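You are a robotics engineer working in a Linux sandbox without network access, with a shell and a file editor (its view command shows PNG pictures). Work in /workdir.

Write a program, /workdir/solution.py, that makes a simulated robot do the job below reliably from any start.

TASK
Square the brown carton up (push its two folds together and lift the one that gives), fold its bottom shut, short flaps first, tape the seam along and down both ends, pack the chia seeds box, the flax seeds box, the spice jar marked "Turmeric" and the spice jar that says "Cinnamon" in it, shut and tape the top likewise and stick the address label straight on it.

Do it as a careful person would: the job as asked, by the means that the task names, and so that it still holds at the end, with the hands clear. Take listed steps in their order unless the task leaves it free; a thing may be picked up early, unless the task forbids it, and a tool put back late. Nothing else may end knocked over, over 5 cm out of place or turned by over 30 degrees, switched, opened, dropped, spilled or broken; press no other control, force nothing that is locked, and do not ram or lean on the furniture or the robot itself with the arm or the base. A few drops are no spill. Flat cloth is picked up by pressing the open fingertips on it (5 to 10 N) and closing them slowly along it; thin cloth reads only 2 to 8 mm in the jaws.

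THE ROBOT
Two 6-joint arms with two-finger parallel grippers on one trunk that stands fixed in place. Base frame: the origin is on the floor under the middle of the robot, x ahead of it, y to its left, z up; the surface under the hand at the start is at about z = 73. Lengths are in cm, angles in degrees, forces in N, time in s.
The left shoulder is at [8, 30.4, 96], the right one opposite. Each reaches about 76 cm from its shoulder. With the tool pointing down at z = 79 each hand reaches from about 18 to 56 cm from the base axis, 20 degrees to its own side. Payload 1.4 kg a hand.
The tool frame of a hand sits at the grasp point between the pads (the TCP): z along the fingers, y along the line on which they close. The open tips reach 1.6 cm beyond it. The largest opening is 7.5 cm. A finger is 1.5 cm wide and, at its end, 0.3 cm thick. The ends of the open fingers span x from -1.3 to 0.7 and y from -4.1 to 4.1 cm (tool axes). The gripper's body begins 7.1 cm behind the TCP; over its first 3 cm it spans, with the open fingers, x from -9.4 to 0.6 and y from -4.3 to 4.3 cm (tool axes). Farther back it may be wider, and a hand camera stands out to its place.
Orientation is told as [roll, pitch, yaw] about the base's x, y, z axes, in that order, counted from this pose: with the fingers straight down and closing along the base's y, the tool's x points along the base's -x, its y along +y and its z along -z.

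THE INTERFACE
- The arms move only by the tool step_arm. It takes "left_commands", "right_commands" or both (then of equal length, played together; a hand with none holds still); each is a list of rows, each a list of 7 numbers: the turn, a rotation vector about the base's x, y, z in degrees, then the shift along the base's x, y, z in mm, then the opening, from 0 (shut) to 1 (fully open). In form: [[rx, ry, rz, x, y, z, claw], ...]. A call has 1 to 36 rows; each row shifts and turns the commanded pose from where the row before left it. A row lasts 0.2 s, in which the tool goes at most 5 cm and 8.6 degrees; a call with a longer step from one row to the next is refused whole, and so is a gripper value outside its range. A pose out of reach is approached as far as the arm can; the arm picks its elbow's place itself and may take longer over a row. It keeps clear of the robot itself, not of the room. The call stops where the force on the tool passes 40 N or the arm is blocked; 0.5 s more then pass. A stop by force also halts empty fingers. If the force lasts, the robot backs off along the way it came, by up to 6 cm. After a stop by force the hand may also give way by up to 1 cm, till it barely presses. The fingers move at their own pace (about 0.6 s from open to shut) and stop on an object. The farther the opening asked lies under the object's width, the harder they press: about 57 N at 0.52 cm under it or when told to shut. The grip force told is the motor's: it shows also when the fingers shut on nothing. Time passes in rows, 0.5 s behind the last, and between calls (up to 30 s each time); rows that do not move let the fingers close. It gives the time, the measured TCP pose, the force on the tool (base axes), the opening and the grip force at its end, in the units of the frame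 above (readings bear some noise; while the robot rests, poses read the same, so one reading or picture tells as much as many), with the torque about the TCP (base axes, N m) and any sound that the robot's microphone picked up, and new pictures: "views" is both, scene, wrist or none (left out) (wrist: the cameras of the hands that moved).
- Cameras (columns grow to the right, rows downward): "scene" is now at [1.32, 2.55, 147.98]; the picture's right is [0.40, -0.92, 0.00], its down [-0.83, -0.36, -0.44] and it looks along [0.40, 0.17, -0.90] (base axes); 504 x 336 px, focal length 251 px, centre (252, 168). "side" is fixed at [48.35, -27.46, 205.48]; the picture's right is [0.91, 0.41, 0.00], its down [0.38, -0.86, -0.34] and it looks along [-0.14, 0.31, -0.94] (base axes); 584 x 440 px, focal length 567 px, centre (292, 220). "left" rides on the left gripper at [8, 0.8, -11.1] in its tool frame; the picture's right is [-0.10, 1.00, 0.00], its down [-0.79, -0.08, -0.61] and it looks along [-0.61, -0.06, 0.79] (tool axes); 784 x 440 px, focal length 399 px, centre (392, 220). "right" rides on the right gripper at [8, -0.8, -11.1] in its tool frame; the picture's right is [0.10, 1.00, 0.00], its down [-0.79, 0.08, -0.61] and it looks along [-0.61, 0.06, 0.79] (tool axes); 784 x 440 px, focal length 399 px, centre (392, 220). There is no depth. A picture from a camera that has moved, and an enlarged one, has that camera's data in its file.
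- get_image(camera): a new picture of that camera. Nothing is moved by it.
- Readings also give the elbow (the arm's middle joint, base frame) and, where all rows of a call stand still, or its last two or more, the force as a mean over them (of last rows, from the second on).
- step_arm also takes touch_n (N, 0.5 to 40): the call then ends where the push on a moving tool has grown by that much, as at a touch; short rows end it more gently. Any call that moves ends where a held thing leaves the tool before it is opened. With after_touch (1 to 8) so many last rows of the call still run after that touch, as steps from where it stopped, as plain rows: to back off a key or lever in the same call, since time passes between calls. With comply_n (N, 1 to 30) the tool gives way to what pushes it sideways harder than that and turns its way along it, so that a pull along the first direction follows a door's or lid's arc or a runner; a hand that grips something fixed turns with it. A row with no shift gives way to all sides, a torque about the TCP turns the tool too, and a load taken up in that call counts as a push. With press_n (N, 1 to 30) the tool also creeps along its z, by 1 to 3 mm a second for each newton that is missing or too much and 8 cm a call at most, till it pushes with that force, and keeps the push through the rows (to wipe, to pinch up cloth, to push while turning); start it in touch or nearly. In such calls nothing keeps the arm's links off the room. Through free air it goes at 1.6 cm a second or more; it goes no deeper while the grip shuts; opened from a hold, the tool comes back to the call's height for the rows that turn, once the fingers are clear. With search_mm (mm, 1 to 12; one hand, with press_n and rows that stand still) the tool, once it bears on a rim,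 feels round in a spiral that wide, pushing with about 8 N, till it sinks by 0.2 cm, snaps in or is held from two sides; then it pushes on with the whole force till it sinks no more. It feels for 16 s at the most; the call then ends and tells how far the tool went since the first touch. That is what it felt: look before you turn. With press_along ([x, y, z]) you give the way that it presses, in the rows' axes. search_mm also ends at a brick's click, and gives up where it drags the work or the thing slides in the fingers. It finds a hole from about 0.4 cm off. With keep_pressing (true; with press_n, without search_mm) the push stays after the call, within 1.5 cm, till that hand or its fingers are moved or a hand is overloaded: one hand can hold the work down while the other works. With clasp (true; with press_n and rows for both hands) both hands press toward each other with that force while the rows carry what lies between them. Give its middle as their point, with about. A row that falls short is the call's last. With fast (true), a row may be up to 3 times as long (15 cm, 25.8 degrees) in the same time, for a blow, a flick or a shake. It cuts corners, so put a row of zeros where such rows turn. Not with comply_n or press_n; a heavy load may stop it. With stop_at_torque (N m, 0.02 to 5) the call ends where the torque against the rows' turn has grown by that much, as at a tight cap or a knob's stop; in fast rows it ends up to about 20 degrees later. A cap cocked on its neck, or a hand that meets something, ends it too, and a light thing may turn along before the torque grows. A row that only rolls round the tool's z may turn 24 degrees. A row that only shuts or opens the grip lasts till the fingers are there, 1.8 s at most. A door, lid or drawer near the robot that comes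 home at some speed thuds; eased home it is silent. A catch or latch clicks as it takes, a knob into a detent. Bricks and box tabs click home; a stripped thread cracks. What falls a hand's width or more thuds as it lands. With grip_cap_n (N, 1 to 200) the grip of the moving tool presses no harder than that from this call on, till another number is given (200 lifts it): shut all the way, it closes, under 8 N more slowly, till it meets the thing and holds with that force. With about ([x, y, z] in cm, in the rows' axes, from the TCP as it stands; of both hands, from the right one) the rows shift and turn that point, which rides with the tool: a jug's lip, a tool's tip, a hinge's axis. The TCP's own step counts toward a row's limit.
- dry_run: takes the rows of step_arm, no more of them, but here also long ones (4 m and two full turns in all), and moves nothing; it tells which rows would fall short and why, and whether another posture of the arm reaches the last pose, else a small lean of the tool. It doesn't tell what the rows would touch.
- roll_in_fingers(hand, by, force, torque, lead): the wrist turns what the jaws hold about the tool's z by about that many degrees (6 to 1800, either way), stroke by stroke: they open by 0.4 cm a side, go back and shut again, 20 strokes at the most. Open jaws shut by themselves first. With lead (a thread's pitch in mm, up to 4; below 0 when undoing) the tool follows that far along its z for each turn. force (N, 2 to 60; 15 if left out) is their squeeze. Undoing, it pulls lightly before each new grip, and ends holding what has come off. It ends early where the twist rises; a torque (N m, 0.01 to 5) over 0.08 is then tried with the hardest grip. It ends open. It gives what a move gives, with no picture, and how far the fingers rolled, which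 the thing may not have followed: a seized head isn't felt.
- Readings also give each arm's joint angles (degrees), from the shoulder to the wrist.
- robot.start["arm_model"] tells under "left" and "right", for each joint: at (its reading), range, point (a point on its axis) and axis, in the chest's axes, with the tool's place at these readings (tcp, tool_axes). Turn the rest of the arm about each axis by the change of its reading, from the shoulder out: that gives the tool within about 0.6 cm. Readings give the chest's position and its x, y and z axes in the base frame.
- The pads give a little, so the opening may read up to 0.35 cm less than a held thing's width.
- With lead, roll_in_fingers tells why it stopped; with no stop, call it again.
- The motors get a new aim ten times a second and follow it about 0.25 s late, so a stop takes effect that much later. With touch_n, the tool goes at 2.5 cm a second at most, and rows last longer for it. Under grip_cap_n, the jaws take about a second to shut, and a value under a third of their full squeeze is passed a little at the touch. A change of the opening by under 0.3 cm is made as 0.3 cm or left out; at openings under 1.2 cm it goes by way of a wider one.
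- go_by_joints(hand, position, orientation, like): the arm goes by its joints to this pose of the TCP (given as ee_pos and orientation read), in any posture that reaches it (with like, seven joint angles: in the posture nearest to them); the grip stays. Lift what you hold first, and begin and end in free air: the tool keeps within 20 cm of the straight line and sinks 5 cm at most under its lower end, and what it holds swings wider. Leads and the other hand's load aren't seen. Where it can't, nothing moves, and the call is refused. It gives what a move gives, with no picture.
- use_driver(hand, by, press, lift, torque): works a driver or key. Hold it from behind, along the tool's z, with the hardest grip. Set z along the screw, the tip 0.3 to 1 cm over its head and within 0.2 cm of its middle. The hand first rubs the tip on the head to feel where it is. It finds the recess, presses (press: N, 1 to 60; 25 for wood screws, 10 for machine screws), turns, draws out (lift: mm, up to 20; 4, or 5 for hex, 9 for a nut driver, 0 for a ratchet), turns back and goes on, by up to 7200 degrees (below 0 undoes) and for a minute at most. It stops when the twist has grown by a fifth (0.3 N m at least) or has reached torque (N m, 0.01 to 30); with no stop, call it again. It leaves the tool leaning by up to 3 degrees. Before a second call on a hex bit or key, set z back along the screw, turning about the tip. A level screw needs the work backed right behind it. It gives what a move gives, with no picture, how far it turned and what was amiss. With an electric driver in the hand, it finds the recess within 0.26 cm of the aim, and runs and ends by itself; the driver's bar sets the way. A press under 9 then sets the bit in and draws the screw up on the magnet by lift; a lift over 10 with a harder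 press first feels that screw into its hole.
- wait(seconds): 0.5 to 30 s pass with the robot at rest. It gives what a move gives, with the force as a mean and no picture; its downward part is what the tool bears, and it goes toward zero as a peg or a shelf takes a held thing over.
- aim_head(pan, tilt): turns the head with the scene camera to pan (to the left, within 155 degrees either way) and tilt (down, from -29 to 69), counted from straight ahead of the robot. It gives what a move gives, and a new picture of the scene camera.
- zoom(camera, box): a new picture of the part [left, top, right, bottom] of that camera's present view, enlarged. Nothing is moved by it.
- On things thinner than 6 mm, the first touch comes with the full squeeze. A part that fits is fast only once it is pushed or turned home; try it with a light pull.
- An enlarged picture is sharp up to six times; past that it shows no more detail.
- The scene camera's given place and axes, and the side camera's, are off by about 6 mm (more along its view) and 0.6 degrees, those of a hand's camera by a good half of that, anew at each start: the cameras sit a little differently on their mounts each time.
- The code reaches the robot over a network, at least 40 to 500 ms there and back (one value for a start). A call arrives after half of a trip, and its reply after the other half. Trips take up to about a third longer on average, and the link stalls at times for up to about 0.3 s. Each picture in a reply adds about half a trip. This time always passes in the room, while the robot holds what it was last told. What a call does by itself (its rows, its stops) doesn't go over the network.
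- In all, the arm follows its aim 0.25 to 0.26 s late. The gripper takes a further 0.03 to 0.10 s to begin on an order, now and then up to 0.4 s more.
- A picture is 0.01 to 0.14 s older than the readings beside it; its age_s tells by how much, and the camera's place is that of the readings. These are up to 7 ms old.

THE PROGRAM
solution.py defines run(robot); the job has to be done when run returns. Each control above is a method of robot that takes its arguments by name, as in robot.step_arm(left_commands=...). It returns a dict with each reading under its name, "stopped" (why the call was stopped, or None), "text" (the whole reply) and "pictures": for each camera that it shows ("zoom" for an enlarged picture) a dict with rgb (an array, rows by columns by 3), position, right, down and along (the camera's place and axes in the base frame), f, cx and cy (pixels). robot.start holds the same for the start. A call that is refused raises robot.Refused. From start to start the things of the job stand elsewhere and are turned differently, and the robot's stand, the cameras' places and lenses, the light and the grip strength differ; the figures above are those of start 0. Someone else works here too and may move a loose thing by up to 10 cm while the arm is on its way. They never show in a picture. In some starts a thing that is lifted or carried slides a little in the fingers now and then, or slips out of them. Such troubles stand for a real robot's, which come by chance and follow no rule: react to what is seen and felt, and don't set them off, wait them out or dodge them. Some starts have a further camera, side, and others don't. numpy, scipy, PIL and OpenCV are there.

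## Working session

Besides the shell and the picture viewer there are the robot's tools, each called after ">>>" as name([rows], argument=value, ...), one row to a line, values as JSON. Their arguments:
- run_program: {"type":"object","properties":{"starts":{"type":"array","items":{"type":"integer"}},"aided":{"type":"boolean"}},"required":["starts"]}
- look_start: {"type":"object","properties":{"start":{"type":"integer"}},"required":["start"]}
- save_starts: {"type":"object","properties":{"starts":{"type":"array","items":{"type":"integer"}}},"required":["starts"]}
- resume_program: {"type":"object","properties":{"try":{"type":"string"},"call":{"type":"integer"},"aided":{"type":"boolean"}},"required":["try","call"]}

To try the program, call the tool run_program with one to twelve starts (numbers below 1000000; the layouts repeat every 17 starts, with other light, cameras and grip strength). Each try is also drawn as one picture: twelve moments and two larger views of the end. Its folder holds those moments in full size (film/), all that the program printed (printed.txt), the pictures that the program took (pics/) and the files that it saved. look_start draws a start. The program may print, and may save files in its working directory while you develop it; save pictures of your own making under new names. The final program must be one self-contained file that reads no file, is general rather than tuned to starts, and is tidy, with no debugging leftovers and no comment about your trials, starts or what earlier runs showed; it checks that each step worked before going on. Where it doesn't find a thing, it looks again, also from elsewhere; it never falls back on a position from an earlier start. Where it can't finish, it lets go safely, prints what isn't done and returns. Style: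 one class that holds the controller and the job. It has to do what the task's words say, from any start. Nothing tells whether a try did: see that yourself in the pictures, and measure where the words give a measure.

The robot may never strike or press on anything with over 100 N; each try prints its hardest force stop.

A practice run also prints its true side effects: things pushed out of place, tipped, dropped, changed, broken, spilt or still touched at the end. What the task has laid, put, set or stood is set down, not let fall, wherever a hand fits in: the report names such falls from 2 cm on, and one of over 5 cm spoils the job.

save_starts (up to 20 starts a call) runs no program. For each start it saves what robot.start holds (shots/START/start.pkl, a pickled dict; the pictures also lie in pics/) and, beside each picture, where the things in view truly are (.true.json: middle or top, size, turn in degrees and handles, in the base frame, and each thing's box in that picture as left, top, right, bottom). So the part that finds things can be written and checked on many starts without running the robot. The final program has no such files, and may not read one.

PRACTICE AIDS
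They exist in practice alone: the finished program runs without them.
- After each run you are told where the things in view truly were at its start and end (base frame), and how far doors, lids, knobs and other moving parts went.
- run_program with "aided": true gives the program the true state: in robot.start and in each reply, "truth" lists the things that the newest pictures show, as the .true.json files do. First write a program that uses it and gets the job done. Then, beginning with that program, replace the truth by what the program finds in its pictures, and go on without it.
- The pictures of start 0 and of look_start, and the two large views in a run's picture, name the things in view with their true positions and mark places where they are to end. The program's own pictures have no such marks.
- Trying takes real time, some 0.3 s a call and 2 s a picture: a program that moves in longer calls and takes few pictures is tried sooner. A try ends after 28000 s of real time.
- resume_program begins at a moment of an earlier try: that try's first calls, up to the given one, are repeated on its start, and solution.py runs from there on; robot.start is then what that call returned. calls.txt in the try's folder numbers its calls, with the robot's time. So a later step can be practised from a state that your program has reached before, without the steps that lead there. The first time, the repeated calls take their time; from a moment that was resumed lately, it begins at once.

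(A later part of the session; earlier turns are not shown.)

View /workdir/view/a.png

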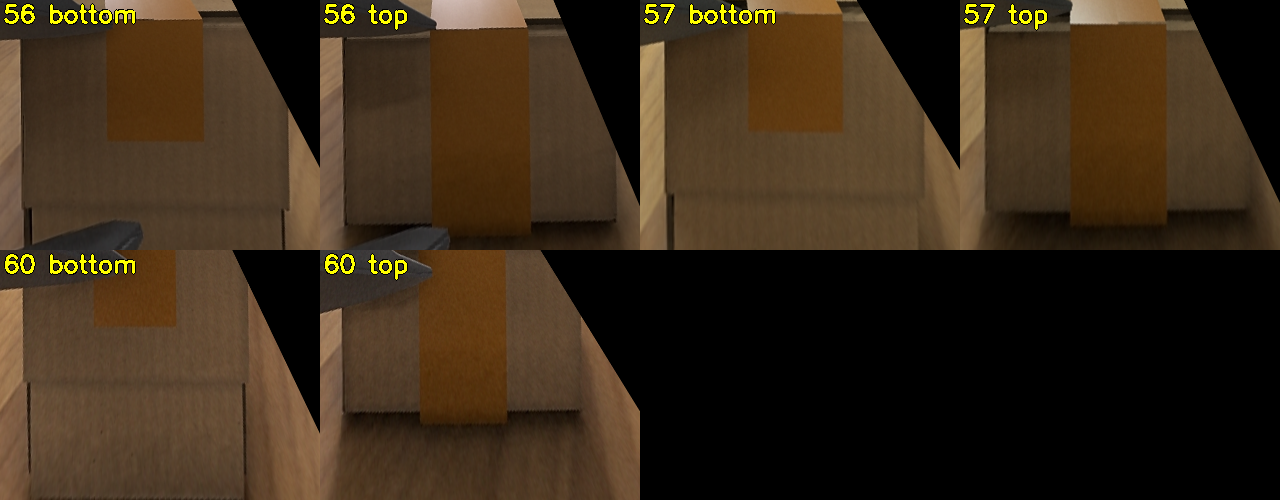

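```bash
cd /workdir && cat dev/mockmore.py; cat > /tmp/a.py <<'EOF'
import sys; sys.argv=['x']
exec(open('tools/mock3.py').read().split("if __name__")[0])
def restore(run,call):
    b=Mock(0); d=fetch(glob.glob(f'/workdir/runs/{run}/st_{call:04d}*')[0]); d.pop('reading'); d.pop('head'); b.__dict__.update(d)
    b.robot.P={h:(b.told[h][:3,3],b.told[h][:3,:3]) for h in SIDE}; b.reading=b.robot.rep(); return b
if __name__=='__main__':
  for run,call in (('082_start65',224),('082_start56',242),('082_start56',524),('082_start57',261),('082_start60',344),('082_start60',611)):
    b=restore(run,call)
    place, lean, heading, roll = grid([-6, -2, 2, 6], [30, 45, 58], [-90, -65, -40, -15, 10], [0, 45, -45, 90, -90, 180])
    old=b.best
    def best(what,rating,cost=0,ways_of=None):
        if what=='steady the carton':
            merit=np.where(rating>.2,rating-cost,-9)
            print(run,call,b.carton['frame'][:3,3].round(1),round(yaw_of(b.carton['frame'])),(rating>.2).sum(),[(int(place[k]),int(lean[k]),int(heading[k]),int(roll[k]),round(float(rating[k]),2)) for k in np.argsort(-merit)[:6]])
        return old(what,rating,cost,None)
    b.best=best
    b.fetch_gun(); b.tape_seam()
EOF
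cp /tmp/a.py tools/restore.py; ./py /tmp/a.py 2>&1 | cut -c1-330
```

```text
def stand(s, x=39.5, y=-16, yaw=-90, upper=(0,0,0,0), lower=(0,0,0,0)):
    s.carton = dict(frame=standing(x, y, yaw, 84.3 if lower[0] < 45 else TABLE + HEIGHT/2 + BOARD), skew=90, upper=np.array(upper, float), lower=np.array(lower, float))
Mock.stand = stand
Mock.pin_strip = lambda s, e, o: (s.move('left', e), e)[1]
Mock.check_thing = lambda s, n, h: np.zeros(3)
Mock.measure_gun = lambda s: 1
def _grip(s, hand, opening, hold=3, **o):
    r = CartonPacker.grip(s, hand, opening, hold, **o)
    if opening == 0 and 'grip_cap_n' in o: s.reading[hand + '_gripper_width'] = {10: 3.5, 20: 3.85, 200: 2.1}.get(o['grip_cap_n'], .3)
    return r
Mock.grip = _grip
Mock.steer = lambda s, hand, frames, **o: (s.move(hand, *frames), np.eye(4))[1]
M.Refused = type('Refused', (Exception,), {})
Mock.measure_label = lambda s, h: 1
Mock.find_stuck_label = lambda s, e: e
Mock.is_taped = lambda s: s.carton['upper'][[NEAR, FAR]].min() > 78
flute_angle = lambda *a: None
import S; S.flute_angle = flute_angle
Mock.take_tone_of_wood = lambda s, p: Dev.take_tone_of_wood(s, p) if p else None
def _sq(s): s.solids['unknown'] = []; Dev.square_up(s)
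Mock.square_up = _sq
def _ins(s, step):
    step()
Mock.insist = _ins
Mock.confirm = Mock.confirm_carton = lambda s, *a: None
_rt = CartonPacker.roll_tape
Mock.roller_place = lambda s: apply(np.linalg.inv(carton_top(s.carton)) @ s.aim['right'][0] @ s.load['right']['frame'], ROLLER)
Mock.check_packed = lambda s, n, h: (s.park(h), n == 'chia seeds box' and not hasattr(s, 'once') and (setattr(s, 'once', 1), s.packed.__setitem__(n, shift(-.9 * Y) @ s.packed[n])))
082_start65 224 [ 48.3 -19.3  84.3] -49 7 [(-2, 58, -40, 0, 0.69), (-2, 58, -40, -45, 0.68), (-2, 58, -40, -90, 0.69), (-6, 58, -40, -45, 0.84), (-6, 45, -40, -45, 0.37), (-6, 58, -40, 0, 0.54)]
082_start56 242 [ 47.6 -18.8  84.3] -48 7 [(-2, 58, -40, 0, 0.69), (-2, 58, -40, -45, 0.76), (-2, 58, -40, -90, 0.69), (-6, 58, -40, -45, 0.84), (-6, 45, -40, -45, 0.37), (-6, 58, -40, 0, 0.54)]
082_start56 524 [ 46.2 -19.2  78.2] -50 7 [(-6, 45, -40, -45, 0.91), (-2, 58, -40, -45, 0.84), (-2, 58, -40, 0, 0.54), (-2, 58, -40, -90, 0.69), (-6, 58, -40, -45, 0.84), (-6, 58, -40, 0, 0.51)]
082_start57 261 [ 47.9 -18.6  84.3] -48 7 [(-2, 58, -40, 0, 0.69), (-2, 58, -40, -45, 0.78), (-2, 58, -40, -90, 0.69), (-6, 58, -40, -45, 0.84), (-6, 45, -40, -45, 0.5), (-6, 58, -40, 0, 0.54)]
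082_start60 344 [ 48.2 -17.7  84.3] -48 7 [(-2, 58, -40, 0, 0.69), (-2, 58, -40, -45, 0.72), (-6, 45, -40, -45, 0.58), (-2, 58, -40, -90, 0.69), (-6, 58, -40, -45, 0.84), (-6, 58, -40, 0, 0.54)]
082_start60 611 [ 47.7 -18.3  78.2] -49 8 [(-6, 45, -40, -45, 0.88), (-2, 58, -40, -45, 0.84), (-2, 58, -40, 0, 0.5), (-2, 58, -40, -90, 0.69), (-6, 58, -40, -45, 0.84), (-6, 58, -40, 0, 0.54)]
```

```bash
cd /workdir && cat src/i_fold.py; ./lg 082_start56 12fold 14 170; sed -n '/def clear_view/,/def fit_carton/p' src/f_survey.py
```

```text
    # ------------------------------------------------------------ folding the flaps

    def with_flaps(self, angles, *walls):
        """The carton's states with these upper flaps at each of the angles."""
        chosen = np.isin(range(4), walls)
        return [dict(self.carton, upper=np.where(chosen, angle, self.carton['upper'])) for angle in angles]

    def fold_short_flaps(self, limit):
        """Pushes both short flaps in at once, so that the pushes cancel, as far as the limit allows."""
        first = self.carton['upper'][[RIGHT, LEFT]].min()
        pushed = np.linspace(first, limit, 10)
        angles = np.r_[first - 25, first - 25, pushed, np.linspace(limit, .55 * limit, 4)[1:], .55 * limit]
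        lifts = np.r_[5, np.zeros(len(angles) - 2), 7]
        panels = moving_panels(self.with_flaps(np.maximum(angles, first), RIGHT, LEFT))
        lean, slant, roll = grid([20, 28, 35, 45], [-.1, .15, .35], [0, 30, -30, 60, -60, 90, -90, 180])
        ways, pushes, other = {}, {}, ()
        for hand, wall in ('left', LEFT), ('right', RIGHT):
            flaps = flap_frame(self.carton, wall, angles)
            inwards = wall_frames(self.carton)[wall][:3, 1]
            along = np.outer(sin(lean), inwards) - np.outer(cos(lean), Z) + np.outer(slant, self.carton['frame'][:3, 1])
            tips = apply(flaps, (0, -.7, 5.3)) + np.outer(lifts, Z)
            grips = tool(along, -inwards, np.zeros(3)) @ turn(Z, roll)
            ways[hand] = self.choose('fold the short flaps', hand, shift(tips) @ grips[:, None],
                                     self.obstacles(['carton']) + list(panels.values()),
                                     abs(lean - 35) / 40 + abs(slant - .15) + abs(sin(roll)) / 2, opening=0, tips=8, other=other)
            other = self.along(hand, ways[hand], 0)
            forces = 4.5 * np.minimum((pushed - first) / 20, 1)[:, None] * flaps[2:12, :3, 1]
            pushes[hand] = [pushing(frame, force) for frame, force in zip(ways[hand][2:], forces)]
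        for hand, way in ways.items():
            self.travel(hand, way[0], 0, hold=0)
        self.confirm_carton()
        self.follow({hand: way[1:2] for hand, way in ways.items()}, step=1.5)
        self.follow(pushes, step=.8)
        self.call('wait', seconds=8)
        self.follow({hand: way[12:] for hand, way in ways.items()}, step=1.5)
        self.carton, = self.with_flaps([.63 * limit], RIGHT, LEFT)

    def hold_short_flaps(self):
        """Presses both short flaps down with the open right fingers, on the near side of the seam. Returns the way out."""
        across, lean, side = grid([-1.6, -2.2, -2.8], [10, 16, 22, 28], [1, -1])
        grips = tool(np.outer(sin(lean), Y) - np.outer(cos(lean), Z), np.outer(side, Y), np.outer(across, Y))
        ways = carton_top(self.carton) @ shift(np.outer([9, 4, 2, -.6], Z)) @ grips[:, None]
        panels = carton_panels(self.with_flaps([120], RIGHT, LEFT)[0])
        way = self.choose('hold the short flaps', 'right', ways, self.obstacles(['carton']) + list(panels.values()),
                          abs(across + 2.8) + abs(lean - 22) / 20, opening=FULL_OPENING, tips=2, other=())
        self.park('left')
        self.travel('right', way[0], FULL_OPENING, hold=0)
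        self.move('right', way[1], way[2], pushing(way[3], -7 * Z), step=.8, hold=2)
        self.carton, = self.with_flaps([92], RIGHT, LEFT)
        return way[2::-1]

    def turn_flap(self, hand, wall, ways, rating, cost, gap, torque):
        """Pinches a flap and turns it about its crease, on which the hand presses; it is held a while to take the bend."""
        crease = flap_frame(self.carton, wall, 0)

        def turns(way):
            at = apply(np.linalg.inv(way[2]) @ crease, apply(np.linalg.inv(crease), way[2][:3, 3])[0] * X)
            return [pushing(frame, -down * Z, at, -share * torque * crease[:3, 0])
                    for frame, down, share in zip(way[2:], [6] * 6 + [3, 0], [0] + [1] * 5 + [.4, 0])]

        way = ways[self.best('fold a flap', rating, cost, lambda k: {hand: [*ways[k], *turns(ways[k])]})]
        self.take_flap(hand, way, gap)
        self.move(hand, *turns(way)[:6])
        self.call('wait', seconds=6)
        self.move(hand, *turns(way)[6:])
        self.leave_flap(hand, way)

    def tuck_short_flap(self, wall):
        """Bends a short flap in between the long ones, where it keeps the open tube from shearing."""
        states = self.with_flaps(np.r_[np.linspace(self.carton['upper'][wall], 52, 6), 42, 30], wall)
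        ways, rating, along, depth, lean = self.flap_grips('right', wall, states, 3.2)
        self.turn_flap('right', wall, ways, rating, abs(along) / 20 + depth / 5 + abs(lean) / 200, 3.2, 24)
        self.carton = states[-1]

    def fold_long_flap(self, wall):
        """Takes a long flap by its left end and turns it down."""
        first = self.carton['upper'][wall]
        gap = 3.2 if first < 20 else 2.4
        states = [dict(state, upper=np.maximum(state['upper'], (-90, 105, -90, 105)))
                  for state in self.with_flaps(np.r_[np.linspace(first, 75, 6), 60, 45], wall)]
        ways, rating, along, depth, lean = self.flap_grips('left', wall, states, gap, brush=.3)
        rating = np.where((abs(along) > 5) & (along * lean < 0), rating, -1)
        self.turn_flap('left', wall, ways, rating, abs(abs(lean) - 62) / 60 + depth / 4 - abs(along) / 10, gap, 35)
        self.carton, = self.with_flaps([42], wall)

    def shut_short_flaps(self):
        """Folds both short flaps until they stay bent in far enough for the long ones to go over them."""
        for _ in range(7):
            if self.carton['upper'][[RIGHT, LEFT]].min() > 48:
                return
            if abs(wrap(yaw_of(self.carton['frame']) + 87, 180)) > 22:
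                self.place_carton(*self.free_place(*FOLDING_PLACE))
            self.face_carton(-90)
            upright = [wall for wall in (RIGHT, LEFT) if self.carton['upper'][wall] < 16]
            if upright and self.carton['lower'].min() < 80:
                self.tuck_short_flap(upright[0])
            else:
                self.fold_short_flaps(102)
            self.check_carton(flaps=(3, 12, 3, 12))
        raise Trouble('the short flaps do not stay in')

    def shut_long_flaps(self):
        """Turns the carton for taping and folds the long flaps over the short ones."""
        for _ in range(7):
            self.place_carton(*self.free_place(*TAPING_PLACE))
            near, right, far, left = self.carton['upper']
            if min(near, far) > 28 and near + far > 68:
                return
            if min(right, left) < 72 and max(near, far) < 20:
                way_out = self.hold_short_flaps()
                self.fold_long_flap(FAR)
                self.move('right', *way_out)
            else:
                self.fold_long_flap(NEAR if near < far else FAR)
            self.check_carton(flaps=(5, 6, 5, 6))
        raise Trouble('the long flaps do not stay in')
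[432] 12foldshortopflap t=1178 real=1523 cpu=95
 m q=1.18 at [ 46.3 -18.8 78.2] yaw -51.2 skew 90 up [ 2 60 1 61] [446] C=[50.7, -14.5, 78.0] yaw -51.0 tilt 90
 m q=1.24 at [ 46.4 -19 78.2] yaw -51.4 skew 91 up [-0 87 41 90] [467] C=[50.7, -14.6, 78.0] yaw -51.0 tilt 90
 m q=1.22 at [ 46.3 -19 78.2] yaw -52.0 skew 91 up [-0 87 41 90] [480] C=[50.6, -14.6, 78.0] yaw -52.0 tilt 90
 m q=1.31 at [ 46.1 -19.1 78.2] yaw -51.2 skew 90 up [42 86 40 89] [497] C=[50.4, -14.7, 78.0] yaw -51.0 tilt 90 backT=42
 m q=1.31 at [ 46.2 -19.1 78.2] yaw -50.0 skew 90 up [42 86 41 88] [511] C=[50.5, -14.7, 78.0] yaw -50.0 tilt 90 backT=41
 m q=1.31 at [ 46.2 -19.2 78.2] yaw -49.7 skew 90 up [42 86 42 88] [524] C=[50.5, -14.7, 78.0] yaw -49.0 tilt 90 backT=41
[524] 13foldlongtopflap t=1422 real=1827 cpu=114
 m q=1.31 at [ 46.2 -19.2 78.2] yaw -49.6 skew 91 up [42 85 43 87] [538] C=[50.5, -14.7, 78.0] yaw -49.0 tilt 90 backT=41
 m q=1.30 at [ 47.1 -18.4 78.2] yaw -48.2 skew 91 up [42 85 43 87] [551] C=[51.3, -13.9, 78.0] yaw -48.0 tilt 90 backT=41
 gun [-0.08 -0.11 -0.11 -0.56 1.1 0.02] 0.49
 m q=1.18 at [ 47.2 -18.4 78.2] yaw -48.1 skew 91 up [88 85 87 87] [599] C=[51.3, -13.9, 78.0] yaw -48.0 tilt 90 backB=90 backT=90 leftT=90 rightT=90
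 tape [-1.29 -0.52 -1.38 -0.51]
[603] 14tapetop t=1631 real=2145 cpu=126
    def clear_view(self, points):
        """Takes the arms out of the head's sight of the points."""
        for hand in SIDE:
            centres, radii = self.balls(hand)
            if hidden(self.head['position'], points, [], (centres, radii + 1.5)).any():
                self.park(hand)

    def for_carton(self, picture):
        """The picture with what else stands in it, and a likeness for each pixel: 1 for card or tape, -1 for the table."""
        others = [solid for name in (*THINGS, 'tape gun') for solid in self.solids[name]]
        image = cv2.GaussianBlur(tones(picture['rgb']), (0, 0), 1)
        likeness = np.interp(self.paleness(image), (-.8, -.55, -.4, .08, .2, .62, .8), (1, 0, -1, -1, 1, 1, -.1))
        likeness *= np.interp(image[..., 0] - np.median(image[..., 0]), (-1, -.5), (0, 1))
        likeness = cv2.morphologyEx(likeness.astype(np.float32), cv2.MORPH_OPEN, np.ones((4, 4)))
        off_table = box(np.eye(4), (10, -90, TABLE - .1), (self.table_edge + .5, 60, TABLE))
        return dict(picture, solids=others, likeness=likeness * uncovered(picture) * ~silhouette(picture, [off_table, *others]))

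    @staticmethod
    def fit_carton(picture, carton, reach=2., turned=4., skew=3., flaps=0.):
```

```bash
cd /workdir && cat > /tmp/e.py <<'EOF'
from tools.ed import sub
import re
def between_(path, start, end, new):
    s=open(path).read(); i=s.index(start); j=s.index(end,i) if end else len(s); open(path,'w').write(s[:i]+new+s[j:])
# A: a lying carton's flap counts only if it is clearly bent up
sub('src/f_survey.py', """            if angle is not None:
                values[4 + wall], spread[4 + wall] = angle - carton['upper'][wall], .01
""", """            if angle is not None and (angle < -12 or not lying(carton)):
                values[4 + wall], spread[4 + wall] = angle - carton['upper'][wall], .01
""")
sub('src/f_survey.py', "        if quality > 1.04:\n", "        if quality > (1.25 if lying(carton) else 1.04):\n")
between_('src/h_carry.py', "    def stand_up(self", "    def free_place", '''    def carton_grips(self, hand, wall, states):
        """Ways to hold the carton by a long flap through states, their rating and cost, and the opening to come in with.

        The flap of a lying carton is bent up a little, as the wrist cannot come in level.
        """
        gap = 3.4 if lying(self.carton) else 2.6
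        for bend in (10, 15, 20) if lying(self.carton) else (0,):
            bent = [dict(state, upper=state['upper'] - bend * (abs(state['frame'][2, 2]) < .1) * np.eye(4)[wall])
                    for state in states]
            ways, rating, along, depth, _ = self.flap_grips(hand, wall, bent, gap, 4.5 * sin(bend))
            if rating.max() > .3:
                break
        return ways, rating, abs(along) / 20 + depth / 5, gap

    def stand_up(self, x, y, yaw):
        """Lifts the lying carton by its uppermost near flap and stands it on its far end."""
        start = self.carton['frame']
        twist = wrap(yaw - yaw_of(start))
        share = np.linspace(0, 1, 10)[1:]
        middles = start[:2, 3] + np.outer(share**2, (x, y) - start[:2, 3])
        frames = [shift(1.5 * Z) @ resting(self.carton, turn(Z, twist * t**2) @ turn(start[:3, 0], -90 * t) @ start, *middle)
                  for t, middle in zip(share, middles)]
        states = [dict(self.carton, frame=frame) for frame in (start, *frames, shift(-1.7 * Z) @ frames[-1])]
        ways, rating, cost, gap = self.carton_grips('left', uppermost(self.carton), states)
        way = ways[self.best('stand the carton up', rating, cost, lambda k: {'left': ways[k]})]
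        self.take_flap('left', way, gap)
        self.move('left', *way[3:-2], step=1.5, hold=2)
        self.carton = dict(self.carton, frame=shift(.2 * Z) @ states[-1]['frame'])
        self.leave_flap('left', way)

    def lead_carton(self, offset, twist):
        """Leads the carton by one of its long flaps through as much of a shift and a turn as a hand can."""
        holds = []
        for share in 1, .6, .35:
            states = [moved(self.carton, t * np.r_[offset, 0], t * twist) for t in np.linspace(0, share, 6)]
            for hand, wall in itertools.product(SIDE, [uppermost(self.carton)] if lying(self.carton) else (NEAR, FAR)):
                grips = self.carton_grips(hand, wall, states)
                holds.append((min(grips[1].max(), .6) + share / 3, hand, states[-1], grips))
            if max(hold[0] for hold in holds) > .6:
                break
        _, hand, last, (ways, rating, cost, gap) = max(holds, key=lambda hold: hold[0])
        way = ways[self.best('move the carton', rating, cost, lambda k: {hand: ways[k]})]
        self.take_flap(hand, way, gap)
        self.move(hand, *shift(.3 * Z) @ way[3:-2], step=1, hold=2)
        self.carton = last
        self.leave_flap(hand, way)

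''')
between_('src/h_carry.py', "    def place_carton(self", "    def face_carton", '''    def place_carton(self, x, y, yaw):
        """Brings the standing carton to a place; once it is shut, it need not be as close."""
        shut = self.carton['upper'].min() > 78
        for attempt in range(5):
            start = self.carton['frame']
            offset, twist = (x, y) - start[:2, 3], wrap(yaw - yaw_of(start), 180)
            slack = 1.5 + .3 * attempt + .8 * shut
            if np.linalg.norm(offset) < 1.2 * slack and abs(twist) < 3.5 * slack:
                self.face_carton(yaw)
                return
            if shut:
                self.drag_carton(np.r_[start[:2, 3], yaw_of(start)] + np.linspace(0, np.r_[offset, twist], 9))
            else:
                self.lead_carton(offset, twist)
            self.check_carton(flaps=8 * (self.carton['upper'] > 10) * (not shut))
        raise Trouble('could not bring the carton to its place')

''')
between_('src/h_carry.py', "            self.note('axle'", "            other = self.along(hand, ways[hand], 0)", "")
between_('src/g_open.py', "            share = np.linspace(0, 1, 13)[:, None]", "        raise Trouble('could not lay", '''            share = np.linspace(0, 1, 13)[:, None]
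            bends = np.column_stack(grid(np.arange(-6, 7, 1.5), np.arange(-6, 7, 1.5), [-20, 0, 20]))[:, None]
            ways = here + (goal - here) * share + bends * np.sin(np.pi * share)**.5
            room = np.minimum(self.floor_room(ways[:, 1:-1], rim), 1.5).mean(1)
            way = ways[np.argmax(room - np.linalg.norm(bends[:, 0] * (1, 1, .2), axis=1) / 40)]
            if soft and self.carton['skew'] > 50:
                self.lead_carton((goal - here)[:2], (goal - here)[2])
            else:
                self.drag_carton(way[:max(2, np.cumprod(abs(way[:, 2] - here[2]) < 70).sum())])
            self.park()
            if flat:
                self.find_flat_carton(self.overview())
            else:
                self.check_carton(skew=8 * soft)
''')
sub('src/g_open.py', """        flat, half = self.carton['skew'] < 9, (LENGTH + WIDTH * abs(cos(self.carton['skew']))) / 2
""", """        flat, soft = self.carton['skew'] < 9, self.carton['lower'].min() < 80
        half = (LENGTH + WIDTH * abs(cos(self.carton['skew']))) / 2
""")
between_('src/g_open.py', "    def drag_carton", "        roll, lean, slant = grid(np.arange(0, 360, 45)", '''    def drag_carton(self, places):
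        """Slides the flat or shut carton's middle through places (x, y, yaw) under a fingertip of each hand."""
        top = max(corners(solid)[:, 2].max() for solid in carton_solids(self.carton)[::3])
        level, spread, force = (TABLE + 2 * BOARD, 9.5, 5) if self.carton['skew'] <= 50 else (top, 5.3, 4)
        places = np.concatenate([places[:1], places, places[-1:]])
        frames = standing(*(places - (0, 0, places[[0, -1], 2].mean())).T, level)
''')
sub('src/g_open.py', "            tips[[0, -1], 2] += 4\n", "            tips[[0, -1], 2] = top + 4\n")
sub('src/m_job.py', """            self.align_carton()
            before = self.carton
""", """            if abs(self.carton['skew'] - 90) > 12:
                self.square_up()
            self.align_carton()
            before = self.carton
""")
sub('src/m_job.py', """            before = self.carton
            self.tumble_carton(""", """            self.place_carton(*self.free_place(*TAPING_PLACE))
            before = self.carton
            self.tumble_carton(""")
# tape
between_('src/j_tape.py', "    def cross_edge", "    def is_taped", '''    def tape_right_end(self, backing):
        """Rolls up the right end wall and over its edge. Returns where along the seam it has felt that wall."""
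        end, on = ROLLER_END, ROLLER_RADIUS
        for low in -4.1, -3.3:
            self.roll_tape([(end + 2, low, 5, 0, 0)], step=1.5)
            sounds = self.roll_tape([(end, low, 5, 0, 0), (end, low, 5, -5, 0)], backing, hold=3)
            sounds += self.roll_tape([(end, -.4, 5, -5, 0)], backing)
            wall = self.roller_place()[0]
            clear = max(wall, end) + .7
            self.roll_tape([(wall, -.4, 5, 0, 0), (clear, -.4, 5, 0, 0)], backing, step=.8)
            if 'rip' in sounds and 'snap' not in sounds:
                break
        for inside in wall - 2.7, wall - 4:
            self.roll_tape([(clear, 2, 5, 0, 0), (inside, 2, 5, 0, 0), (inside, on - .7, 5, 0, 0)], step=.8)
            if self.roller_place()[0] < wall - 2:
                break
        self.roll_tape([(inside - 1, on, 5, 0, -6)])
        if self.roller_place()[2] < .1:
            raise Trouble('the roller slipped off the edge')
        return wall

    def tape_seam(self):
        """Runs tape up the right end wall, along the seam and down the left end wall, and cuts it there."""
        end, on, low = ROLLER_END, ROLLER_RADIUS, -4.5
        start = [(end + 2, -4, 5, 0, 0), (end, -4, 5, -5, 0), (end + .7, 2, 5, 0, 0), (end - 3, on, 5, 0, -6)]
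        along = [(1, on, 0, 0, -6), (-4, on, -20, 0, -6), (-7, on, -45, 0, -6), (-8.3, on, -58, 0, -5)]
        down = [(-end, -1.2, -58, 0, 0), (-end, -1.2, -58, 5, 0), (-end, low, -58, 5, 0)]
        cut = [(-end, low, tilt, 5, 0) for tilt in (-38, -31, -24, -17)]
        away = [(-end - 3, low + 1, -38, 0, 0), (-end - 3, 4, -38, 0, 0)]

        def over(beyond):
            return [(-8.5, 1.6, -58, 0, 0), (beyond, 1.6, -58, 0, 0), (beyond, -1.2, -58, 0, 0)]

        self.travel('right', self.roller_way([(end + 5.5, -3, 5, 0, 0)])[0][0], hold=3)
        self.measure_gun()
        backing = self.hold_long_flaps(self.gun_sweep(self.roller_way(start + along[:1])))
        beyond = min(self.tape_right_end(backing) - 2 * end - .4, -end - .6)
        self.roll_tape(along[:1])
        backing = self.hold_edge(self.roller_way(along + over(beyond) + down + cut[:2] + away))
        self.roll_tape(along[1:], backing)
        for farther in 0, 1:
            self.roll_tape(over(beyond - farther)[farther:], backing)
            if self.roller_place()[2] < 0:
                break
        self.roll_tape(down[:2], backing, hold=3)
        self.roll_tape(down[2:], backing)
        for row in cut:
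            if 'snap' in self.roll_tape([row], backing):
                break
        self.roll_tape([(*row[:3], 0, 0), *away], backing, step=1.5, hold=0)
        self.move('left', backing, shift(4 * Z) @ backing, hold=0)
        self.park('left')

''')
sub('src/j_tape.py', '''against the left hand's hold if given."""''', '''against the left hand's hold if given. Returns what was heard."""''')
sub('src/j_tape.py', """            raise Trouble('the roller got stuck')
""", """            raise Trouble('the roller got stuck')
        return self.heard
""")
EOF
PYTHONPATH=. python3 /tmp/e.py; sed -n '/def standing/,/^def /p' src/a_geometry.py; cat src/l_label.py; cat src/k_pack.py
```

```text
def standing(x, y, yaw, z=TABLE):
    return shift(np.stack(np.broadcast_arrays(x, y, z), -1)) @ turn(Z, yaw)


def yaw_of(frame):

    # ------------------------------------------------------------ the label

    @staticmethod
    def laying_way(label, grip):
        """Poses in which a hand brings the label down to a pose, and then draws out from under it."""
        down, end = label @ grip, label[..., :3, 0] * (1, 1, 0)
        return np.stack([shift(3 * Z) @ down, down, shift(2.5 * end) @ down @ shift(-Z),
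                         shift(3 * end + 3 * Z) @ down @ shift(-2 * Z)], -3)

    def label_plans(self, hand):
        """Ways in which a hand pinches the label's free end, peels it off and lays it along the seam."""
        heading, side, aside = grid(np.arange(-90, 91, 15), [1, -1], [-1.9, 0, 1.9])
        level = -np.column_stack([cos(heading), sin(heading), 0 * heading])
        pads = np.column_stack([3.65 + 0 * aside, aside, 0 * aside])
        deep = np.minimum(.85 / (cos(heading) + 1e-9), (2.9 - aside * np.sign(heading)) / (abs(sin(heading)) + 1e-9)) < 1.75
        level, pads, side = level[deep], pads[deep], side[deep]
        grips = tool(level, side[:, None] * np.cross(Z, level), pads + .7 * level)
        label = self.place_of('label') @ shift(FEEDER_HEIGHT * Z)
        nose = -LABEL_SIZE[0] / 2 * X
        peeled = label @ shift(np.outer([0, 0, 0, 4], Z)) @ turn(Y, [0, -12, -25, -25], nose)
        along, across, tilt = grid([-3, -1.5, 0, 1.5, 3], [3.1, -3.1], [10, 15, 20, 27])
        places = carton_top(self.carton) @ standing(along, across, 90 + 90 * SIDE[hand], 0)
        laid = places @ turn(Y, -tilt, nose)
        laying = np.array([self.rate(hand, self.laying_way(laid, grip), self.obstacles(), opening=1.2, tips=2, other=())
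                           for grip in grips])
        laying_cost = tilt / 60 + abs(along) / 15
        plans = []
        for grip, ahead, pad, rating in zip(grips, level, pads, laying):
            last = np.argmax(np.minimum(rating, .7) - laying_cost)
            for pitch in 0, 10, 20, 30:
                pitched = shift(pad) @ turn(np.cross(Z, ahead), pitch) @ shift(-pad) @ grip
                take = np.concatenate([label @ shift(np.outer([-4, -2], ahead)) @ pitched, peeled @ pitched])
                taking, = self.rate(hand, take[None], self.obstacles(), opening=np.r_[2.2, 2.2, 2.2, 0, 0, 0], tips=4, other=())
                plans.append({'rating': min(taking, rating[last], .7), 'hand': hand, 'grip': grip, 'take': take, 'place': places[last],
                              'laid': laid[last], 'cost': laying_cost[last] + pitch / 60 + (1 + ahead[0]) / 5 + abs(pad[1]) / 20
                              - SIDE[hand] / 8})
        return plans

    def peel_label(self, plan):
        hand = plan['hand']
        self.park(OTHER[hand])
        self.travel(hand, plan['take'][0], 2.2, hold=2)
        take = shift(self.check_thing('label', hand)) @ plan['take']
        take = take @ self.steer(hand, take[:3])
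        self.move(hand, take[2], opening=0, hold=6, grip_cap_n=200)
        self.move(hand, *take[3:], step=.5)
        self.load[hand] = label_load(plan['grip'])

    def measure_label(self, hand):
        """Corrects how the label sits in the fingers, from the head's view of it. Returns how well it fits."""
        frame = self.hand_pose(hand) @ self.load[hand]['frame']
        picture = self.look(corners(slab(frame, (14, 11), 1)), 5)
        values, quality = fit_best([picture], lambda v: label_model(frame @ standing(*v[:3], 0), v[3]),
                                   [(0, 0, yaw, 1) for yaw in (0, -12, 12)], (.4, .4, 5, .5), keep=2, blurs=(.5, .25, .12, .06))
        self.note('label', values, quality)
        if quality < .2:
            raise Trouble('the label is not in the fingers')
        if (abs(values[:3]) > (.5, .5, 2.5)).any():
            self.load[hand] = label_load(np.linalg.inv(self.load[hand]['frame'] @ standing(*values[:3], 0)))

    def dabs(self, hand, label, spots, opening, other=None):
        """Poses in which the fingertips, side by side across a lying label, stand over spots of it and on them."""
        lean, slant, side = grid([0, 15, 30, 45], [-.4, 0, .4] if opening == 0 else [0], [1, -1])
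        along = np.outer(sin(lean), X) + np.outer(slant, Y) - np.outer(cos(lean), Z)
        tips = np.array([(x, y, z) for x, y in spots for z in (2.5, 0)])
        ways = label @ shift(tips) @ tool(along, np.outer(side, X), np.zeros(3))[:, None]
        way = self.choose('press the label on', hand, ways, self.obstacles(), abs(lean - 15) / 60 + abs(slant),
                          opening=opening, tips=4, other=other)
        return way.reshape(-1, 2, 4, 4)

    def lay_label(self, plan):
        """Sets the held label's nose on the carton, holds it down there and draws the pinching fingers out."""
        hand, presser = plan['hand'], OTHER[plan['hand']]
        self.travel(hand, self.laying_way(plan['laid'], plan['grip'])[0], hold=2)
        self.measure_label(hand)
        above, down, out, away = self.laying_way(plan['laid'], np.linalg.inv(self.load[hand]['frame']))
        (over, on), = self.dabs(presser, plan['place'], [(-3.4, 0)], 3.2, self.along(hand, down))
        correction = self.steer(hand, [above, (above + down) / 2])
        self.move(hand, down @ correction, step=.4, hold=2)
        self.load[hand] = None
        self.travel(presser, shift(2 * Z) @ over, 3.2, hold=0)
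        self.move(presser, over, on, pushing(on, -8 * Z), step=1, hold=2)
        self.grip(hand, 1.2)
        self.move(hand, out @ correction, away, step=.5)
        self.move(presser, on, over)

    def press_label(self, hand, label):
        """Dabs the lying label down from its nose to its end."""
        places = np.linspace(-3.7, 3.7, 6)
        for opening in 3.8, 0:
            way = self.dabs(hand, label, [(x, 0) for x in places], opening)
            self.travel(hand, way[0, 0], opening, hold=0)
            self.move(hand, *[waypoint for over, on in way for waypoint in (over, on, pushing(on, -7 * Z), on, over)], step=1.3)

    def find_stuck_label(self, expected):
        """Where the label lies on the carton."""
        picture = self.look(corners(slab(expected, (18, 14), 1)), 5)
        values, quality = fit_best([picture], lambda v: label_model(expected @ standing(*v, -.3)),
                                   [(0, 0, yaw) for yaw in (0, -10, 10)], (.8, .8, 5), keep=2)
        self.note('stuck', values, quality)
        if quality < .3:
            raise Trouble('the label is not on the carton')
        return expected @ standing(*values, 0)

    def stick_label(self):
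        """Takes the label from its feeder and sticks it on the carton's top, along the seam."""
        if not self.label_plan or not self.label_plan['peeled']:
            self.label_plan = dict(self.best_plan('stick the label on', self.label_plans('left') + self.label_plans('right')), peeled=False)
            self.peel_label(self.label_plan)
            self.label_plan['peeled'] = True
        hand = self.label_plan['hand']
        if self.load[hand]:
            self.lay_label(self.label_plan)
        self.park()
        self.press_label(OTHER[hand], self.find_stuck_label(self.label_plan['place']))
        self.park()
        twist = wrap(yaw_of(self.find_stuck_label(self.label_plan['place'])) - yaw_of(self.carton['frame']), 180)
        self.note('twist', twist)
        if abs(twist) > 10:
            raise Trouble('the label sits askew')

    # ------------------------------------------------------------ packing

    def check_thing(self, name, hand):
        """Looks at a thing with the head and with a hand close to it. Returns the shift from where it was thought to be."""
        known, model = self.things[name], self.model_of(name, self.things[name])
        others = self.obstacles([name, 'table', 'trays', 'robot', 'room'])
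        pictures = [dict(picture, solids=others) for picture in (self.hand_picture(hand), self.look(corners(self.solids[name][0])))]
        values, quality = fit_model(pictures, model, known, (.6, .6, 4), (.4, .2, .1, .05))
        seen = sum(edge_points(picture, model, known, .05)[2] for picture in pictures)
        self.note('check', values - known, quality, seen)
        if seen > 12 and quality < .2 * seen / (seen + 10):
            raise Trouble(f'the {name} is no longer where it was')
        return np.r_[(values - known)[:2], 0] * (seen > 12)

    def goods_plan(self, hand, name, lean, offset, lowered, obstacles, cost):
        """How a hand takes one of the goods with a grip and lowers it through one of some rows of poses."""
        jar = name in JARS
        fingers = -sin(lean) * X - cos(lean) * Z
        grip = tool(fingers, X, offset * X + (GOODS_HEIGHT - 1) * Z + .9 * fingers)
        frames = self.place_of(name) @ turn(Z, np.arange(0, 360, 15 if jar else 180))
        takes = shift(np.outer([7, 4.4, 0], Z)) @ (frames @ grip)[:, None]
        taking = self.rate(hand, takes, self.obstacles([name]), opening=6.2, other=())
        self.load[hand] = goods_load(jar, grip)
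        lowering = self.rate(hand, lowered @ grip, obstacles, opening=4.6, other=())
        self.load[hand] = None
        first = np.argmax(taking - abs(self.solve(hand, takes[:, -1])[0][:, 5]) / 500)
        last = np.argmax(lowering - cost)
        return {'rating': min(taking[first], lowering[last]), 'hand': hand, 'grip': grip, 'take': takes[first],
                'lowering': lowering[last], 'lowered': lowered[last], 'cost': abs(lean - 15) / 200 + offset / 10 + cost[last]}

    def packing_plans(self, name):
        """Ways to stand one of the goods in its place in the carton. Over the flaps it may be tilted for more reach."""
        jar = name in JARS
        heading, inset, tilt = grid([-90, -80, -102, -115] if jar else [-90], [0, .25], [0, 15, 28, 40])
        along, across = PLACES[name]
        places = carton_top(self.carton) @ standing(along - np.sign(along) * inset, across, heading, -HEIGHT)
        lifts, shares = np.array([HEIGHT + FLAP + 1.2, 13, 9, 5, 2.5, 0]), np.array([1, .85, .65, .45, .28, .12])
        obstacles = self.obstacles(['table', name] + [('lower', wall) for wall in range(4)])
        plans = []
        for hand, side in SIDE.items():
            axis = np.cross(unit((places[0, :3, 3] - (6, 30 * side, 0)) * (1, 1, 0)), Z)
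            lowered = (shift(np.outer(lifts, Z) + places[:, None, :3, 3]) @ turn(axis, np.outer(tilt, shares), 6.5 * Z)
                       @ pose(places[:, None, :3, :3]))
            plans += [self.goods_plan(hand, name, lean, offset, lowered, obstacles, tilt / 500 + inset / 2)
                      for lean, offset in zip(*grid(np.arange(0, 41, 5), [0] if jar else [1.6, 2]))]
        return plans

    def nearing_plans(self, name, packer):
        """Ways to stand one of the goods on a free spot from which a hand can pack it."""
        x, y = grid(np.arange(self.table_edge + 4, 60, 1.), np.arange(-25, 45, 1.))
        points = np.column_stack([x, y, 0 * x + TABLE + 5])
        tray, half = self.solids['trays'][0]
        off_rim = abs(box_distance(points, (tray, half + 99 * Z)))
        room = np.min([box_distance(points, solid) for solid in self.obstacles(['table', 'trays', 'robot', name])], 0)
        offsets = points - (6, 30 * SIDE[packer], 0)
        radius, heading = np.hypot(*offsets.T[:2]), np.degrees(np.arctan2(offsets[:, 1], offsets[:, 0]))
        in_carton = np.linalg.norm(points - self.carton['frame'][:3, 3], axis=1) < 15
        cost = np.maximum(radius - 38, 30 - radius) + 9 * (np.maximum(6 - room, 0) + np.maximum(4 - off_rim, 0) + 9 * in_carton)
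        index, twist = grid(np.argsort(cost + np.hypot(x - self.things[name][0], y - self.things[name][1]) / 3)[:36:3],
                            np.arange(0, 360, 15) if name in JARS else [0, 180, 15, 195, -15, 165])
        frames = standing(x[index], y[index], heading[index] + twist, self.floor_at(x[index], y[index]))
        obstacles = self.obstacles(['table', 'trays', name])
        return [self.goods_plan(hand, name, lean, 0, shift(np.outer([8, 2.5, 0], Z)) @ frames[:, None], obstacles, cost[index] / 50)
                for hand in SIDE for lean in range(-45, 46, 15)]

    def pack(self, name):
        """Takes one of the goods and stands it in the carton, by way of a handier spot if need be."""
        for attempt in range(2):
            plans = self.packing_plans(name)
            direct = attempt or max(plan['rating'] for plan in plans) > .15
            if not direct:
                plans = self.nearing_plans(name, max(plans, key=lambda plan: plan['lowering'])['hand'])
            plan = self.best_plan('pack the ' + name, plans)
            self.note(name, direct, plan['hand'], plan['rating'], plan['grip'][:3, 2], plan['lowered'][-1, :3, 3])
            self.carry_goods(name, plan['hand'], plan['grip'], plan['take'], plan['lowered'])
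            if direct:
                self.packed[name], self.solids[name] = np.linalg.inv(self.carton['frame']) @ plan['lowered'][-1], []
                self.check_packed(name, plan['hand'])
                self.settle_packet(name, plan)
                return

    def check_packed(self, name, hand):
        """Takes the hand away and measures the carton and, if the head can see it, the thing just put in."""
        self.park(hand)
        self.check_carton(skew=0, flaps=3)
        if name not in JARS:
            place = self.carton['frame'] @ self.packed[name]
            picture = dict(self.look(corners(goods_solid(False, place))), solids=carton_solids(self.carton))
            guesses = [(*apply(place, offset * X)[:2], yaw_of(place)) for offset in (-.8, 0, .8, 1.6)]
            values, quality = fit_best([picture], lambda v: packet_model(v, place[2, 3]), guesses, (.5, .5, 4), blurs=(.35, .18, .08))
            self.note('packed', apply(np.linalg.inv(self.carton['frame']), np.r_[values[:2], 0])[:2], values[2] - yaw_of(place), quality)
            if quality > .2:
                self.packed[name] = np.linalg.inv(self.carton['frame']) @ standing(*values, place[2, 3])

    def settle_packet(self, name, plan):
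        """Slides a packet towards the far wall if it has come down so near that the jar in front of it would not fit."""
        hand, planned = plan['hand'], plan['lowered']
        for _ in range(2):
            short = PLACES[name][1] - self.packed[name][1, 3]
            if short < .4:
                return
            ahead = short * self.carton['frame'][:3, 1]
            moved_by = (self.carton['frame'] @ self.packed[name] - planned[-1])[:3, 3] * (1, 1, 0)
            way = shift(moved_by + .7 * ahead) @ planned @ plan['grip']
            self.travel(hand, way[0], 5.4, hold=1)
            correction = self.steer(hand, way, step=1.2)
            self.grip(hand, 0, hold=7, grip_cap_n=10)
            pushed = shift(ahead + .1 * Z) @ way[-1] @ correction
            self.move(hand, pushing(pushed, ahead / short), step=.4, hold=3)
            self.move(hand, pushed, opening=self.width(hand) + 1, hold=3)
            self.move(hand, *way[-2::-1][:4], hold=0)
            self.packed[name] = shift(short * Y) @ self.packed[name]
            self.check_packed(name, hand)

    def carry_goods(self, name, hand, grip, take, lowered):
        jar, way = name in JARS, lowered @ grip
        self.park(OTHER[hand])
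        self.travel(hand, take[1], 6.2, hold=2)
        take = shift(self.check_thing(name, hand)) @ take
        self.steer(hand, [take[1], take[2]])
        self.grip(hand, 0, hold=7, grip_cap_n=20 if jar else 10)
        self.note('width', self.width(hand), self.fingertip(hand) - apply(take[2], TIP * Z))
        if not 3.1 < self.width(hand) < 4.4:
            raise Trouble('did not get hold of the ' + name)
        self.load[hand], self.solids[name] = dict(goods_load(jar, grip), name=name, taken=take[2]), []
        self.move(hand, take[0], step=1.2, hold=0)
        self.travel(hand, way[0], hold=1)
        correction = self.steer(hand, [*way[:-1], shift(.9 * Z) @ way[-1]], step=1.2)
        self.move(hand, shift(-.2 * Z) @ way[-1] @ correction, step=.5, hold=2)
        self.note('down', self.fingertip(hand) - apply(way[-1], TIP * Z))
        self.load[hand], self.solids[name] = None, [goods_solid(jar, lowered[-1])]
        self.things[name] = np.r_[lowered[-1, :2, 3], yaw_of(lowered[-1])]
        self.move(hand, way[-1] @ correction, opening=self.width(hand) + 1, hold=3)
        self.move(hand, *way[-2::-1][:4], hold=0)
```

```bash
cd /workdir && cat >> dev/mockmore.py <<'EOF'
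_call = Mock.call
def _c(s, name, **a):
    r = _call(s, name, **a); s.heard += 'rip'; return r
Mock.call = _c
EOF
cat > /tmp/a.py <<'EOF'
exec(open('tools/restore.py').read().split("if __name__=='__main__':\n  for")[0])
def tr(f,tag):
    t=time.time()
    try: f(); print(tag,'ok',b.carton['frame'][:3,3].round(1),round(yaw_of(b.carton['frame'])),'%.0fs'%(time.time()-t))
    except Trouble as e: print(tag,'TROUBLE',e,[f.name for f in traceback.extract_tb(sys.exc_info()[2])[2:]])
for x,y,yaw,skew in ((50.5,-9,-117,66),(53.6,-9.7,-75,88),(43,-14,-90,88),(56,-16,-95,88),(50,-14,-65,70),(46,-20,-125,88),(55,-15,-75,30)):
    b=restore('082_start64',116); b.carton=lying_carton(x,y,yaw,skew); tr(b.align_carton,('align',x,y,yaw,skew))
for x,y,yaw in ((54,-17.5,-16),(44,-12,-75),(52,-24,-60)):
    b=restore('082_start65',354); b.carton=dict(b.carton,frame=standing(x,y,yaw,84.3)); tr(b.lay_over,('over',x,y,yaw))
for x,y,yaw in ((56,-16,-90),(49,-16,-65),(44,-16,-115)):
    b=restore('082_start56',318); b.carton=moved(b.carton,np.r_[(x,y)-b.carton['frame'][:2,3],0],yaw+88); tr(lambda:b.set_upright(PACKING_PLACE),('rigid',x,y,yaw))
EOF
(./py /tmp/a.py 2>&1 | grep -v "why" | cut -c1-250) & (timeout 500 python3 tools/mock3.py dev/allm.py 0 1 3 4 6 9 2>&1 | grep -v "^The" | cut -c1-250); wait
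```

```text
('align', 50.5, -9, -117, 66) ok [ 49.1 -14.9  79.8] -93 2s
('align', 53.6, -9.7, -75, 88) ok [ 49.  -18.8  79.8] -93 2s
('align', 43, -14, -90, 88) ok [ 49.  -18.8  79.8] -93 4s
('align', 56, -16, -95, 88) ok [ 49.  -18.8  79.8] -93 2s
('align', 50, -14, -65, 70) ok [ 49.1 -15.8  79.8] -93 2s
('align', 46, -20, -125, 88) ok [ 49.  -18.8  79.8] -93 2s
('align', 55, -15, -75, 30) ok [49.3 -8.9 79.8] -93 0s
('over', 54, -17.5, -16) ok [ 49.5 -17.5  79.8] -90 1s
('over', 44, -12, -75) ok [ 49.5 -17.5  79.8] -90 1s
('over', 52, -24, -60) ok [ 49.5 -17.5  79.8] -90 1s
('rigid', 56, -16, -90) ok [ 34.5 -14.5  78.2] -100 2s
('rigid', 49, -16, -65) ok [ 34.5 -14.5  78.2] -100 2s
('rigid', 44, -16, -115) ok [ 34.5 -14.5  78.2] -100 2s
0 mock ok t=1203 cpu=22
1 mock ok t=1180 cpu=18
3 mock ok t=1195 cpu=17
4 mock ok t=1187 cpu=18
6 mock ok t=1206 cpu=16
9 mock ok t=1167 cpu=16
```

```bash
cd /workdir; cat > dev/all.py <<'EOF'
def run(robot):
    import sys
    out = sys.stdout; sys.stdout = open('log.txt', 'w', buffering=1)
    b = Dev(robot)
    try: b.do_job(); b.park(); keep('end', b.look(carton_top(b.carton)[None, :3, 3], 5))
    except Exception: traceback.print_exc(file=sys.stdout)
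    sys.stdout = out; L = open('log.txt').read().splitlines()
    print(*[l[:90] for l in dict.fromkeys(l for l in L if 'TROUBLE' in l)][:4], L[-1][:90], sep='\n')
EOF
./build dev/all.py && echo ok
```

```text
ok
```

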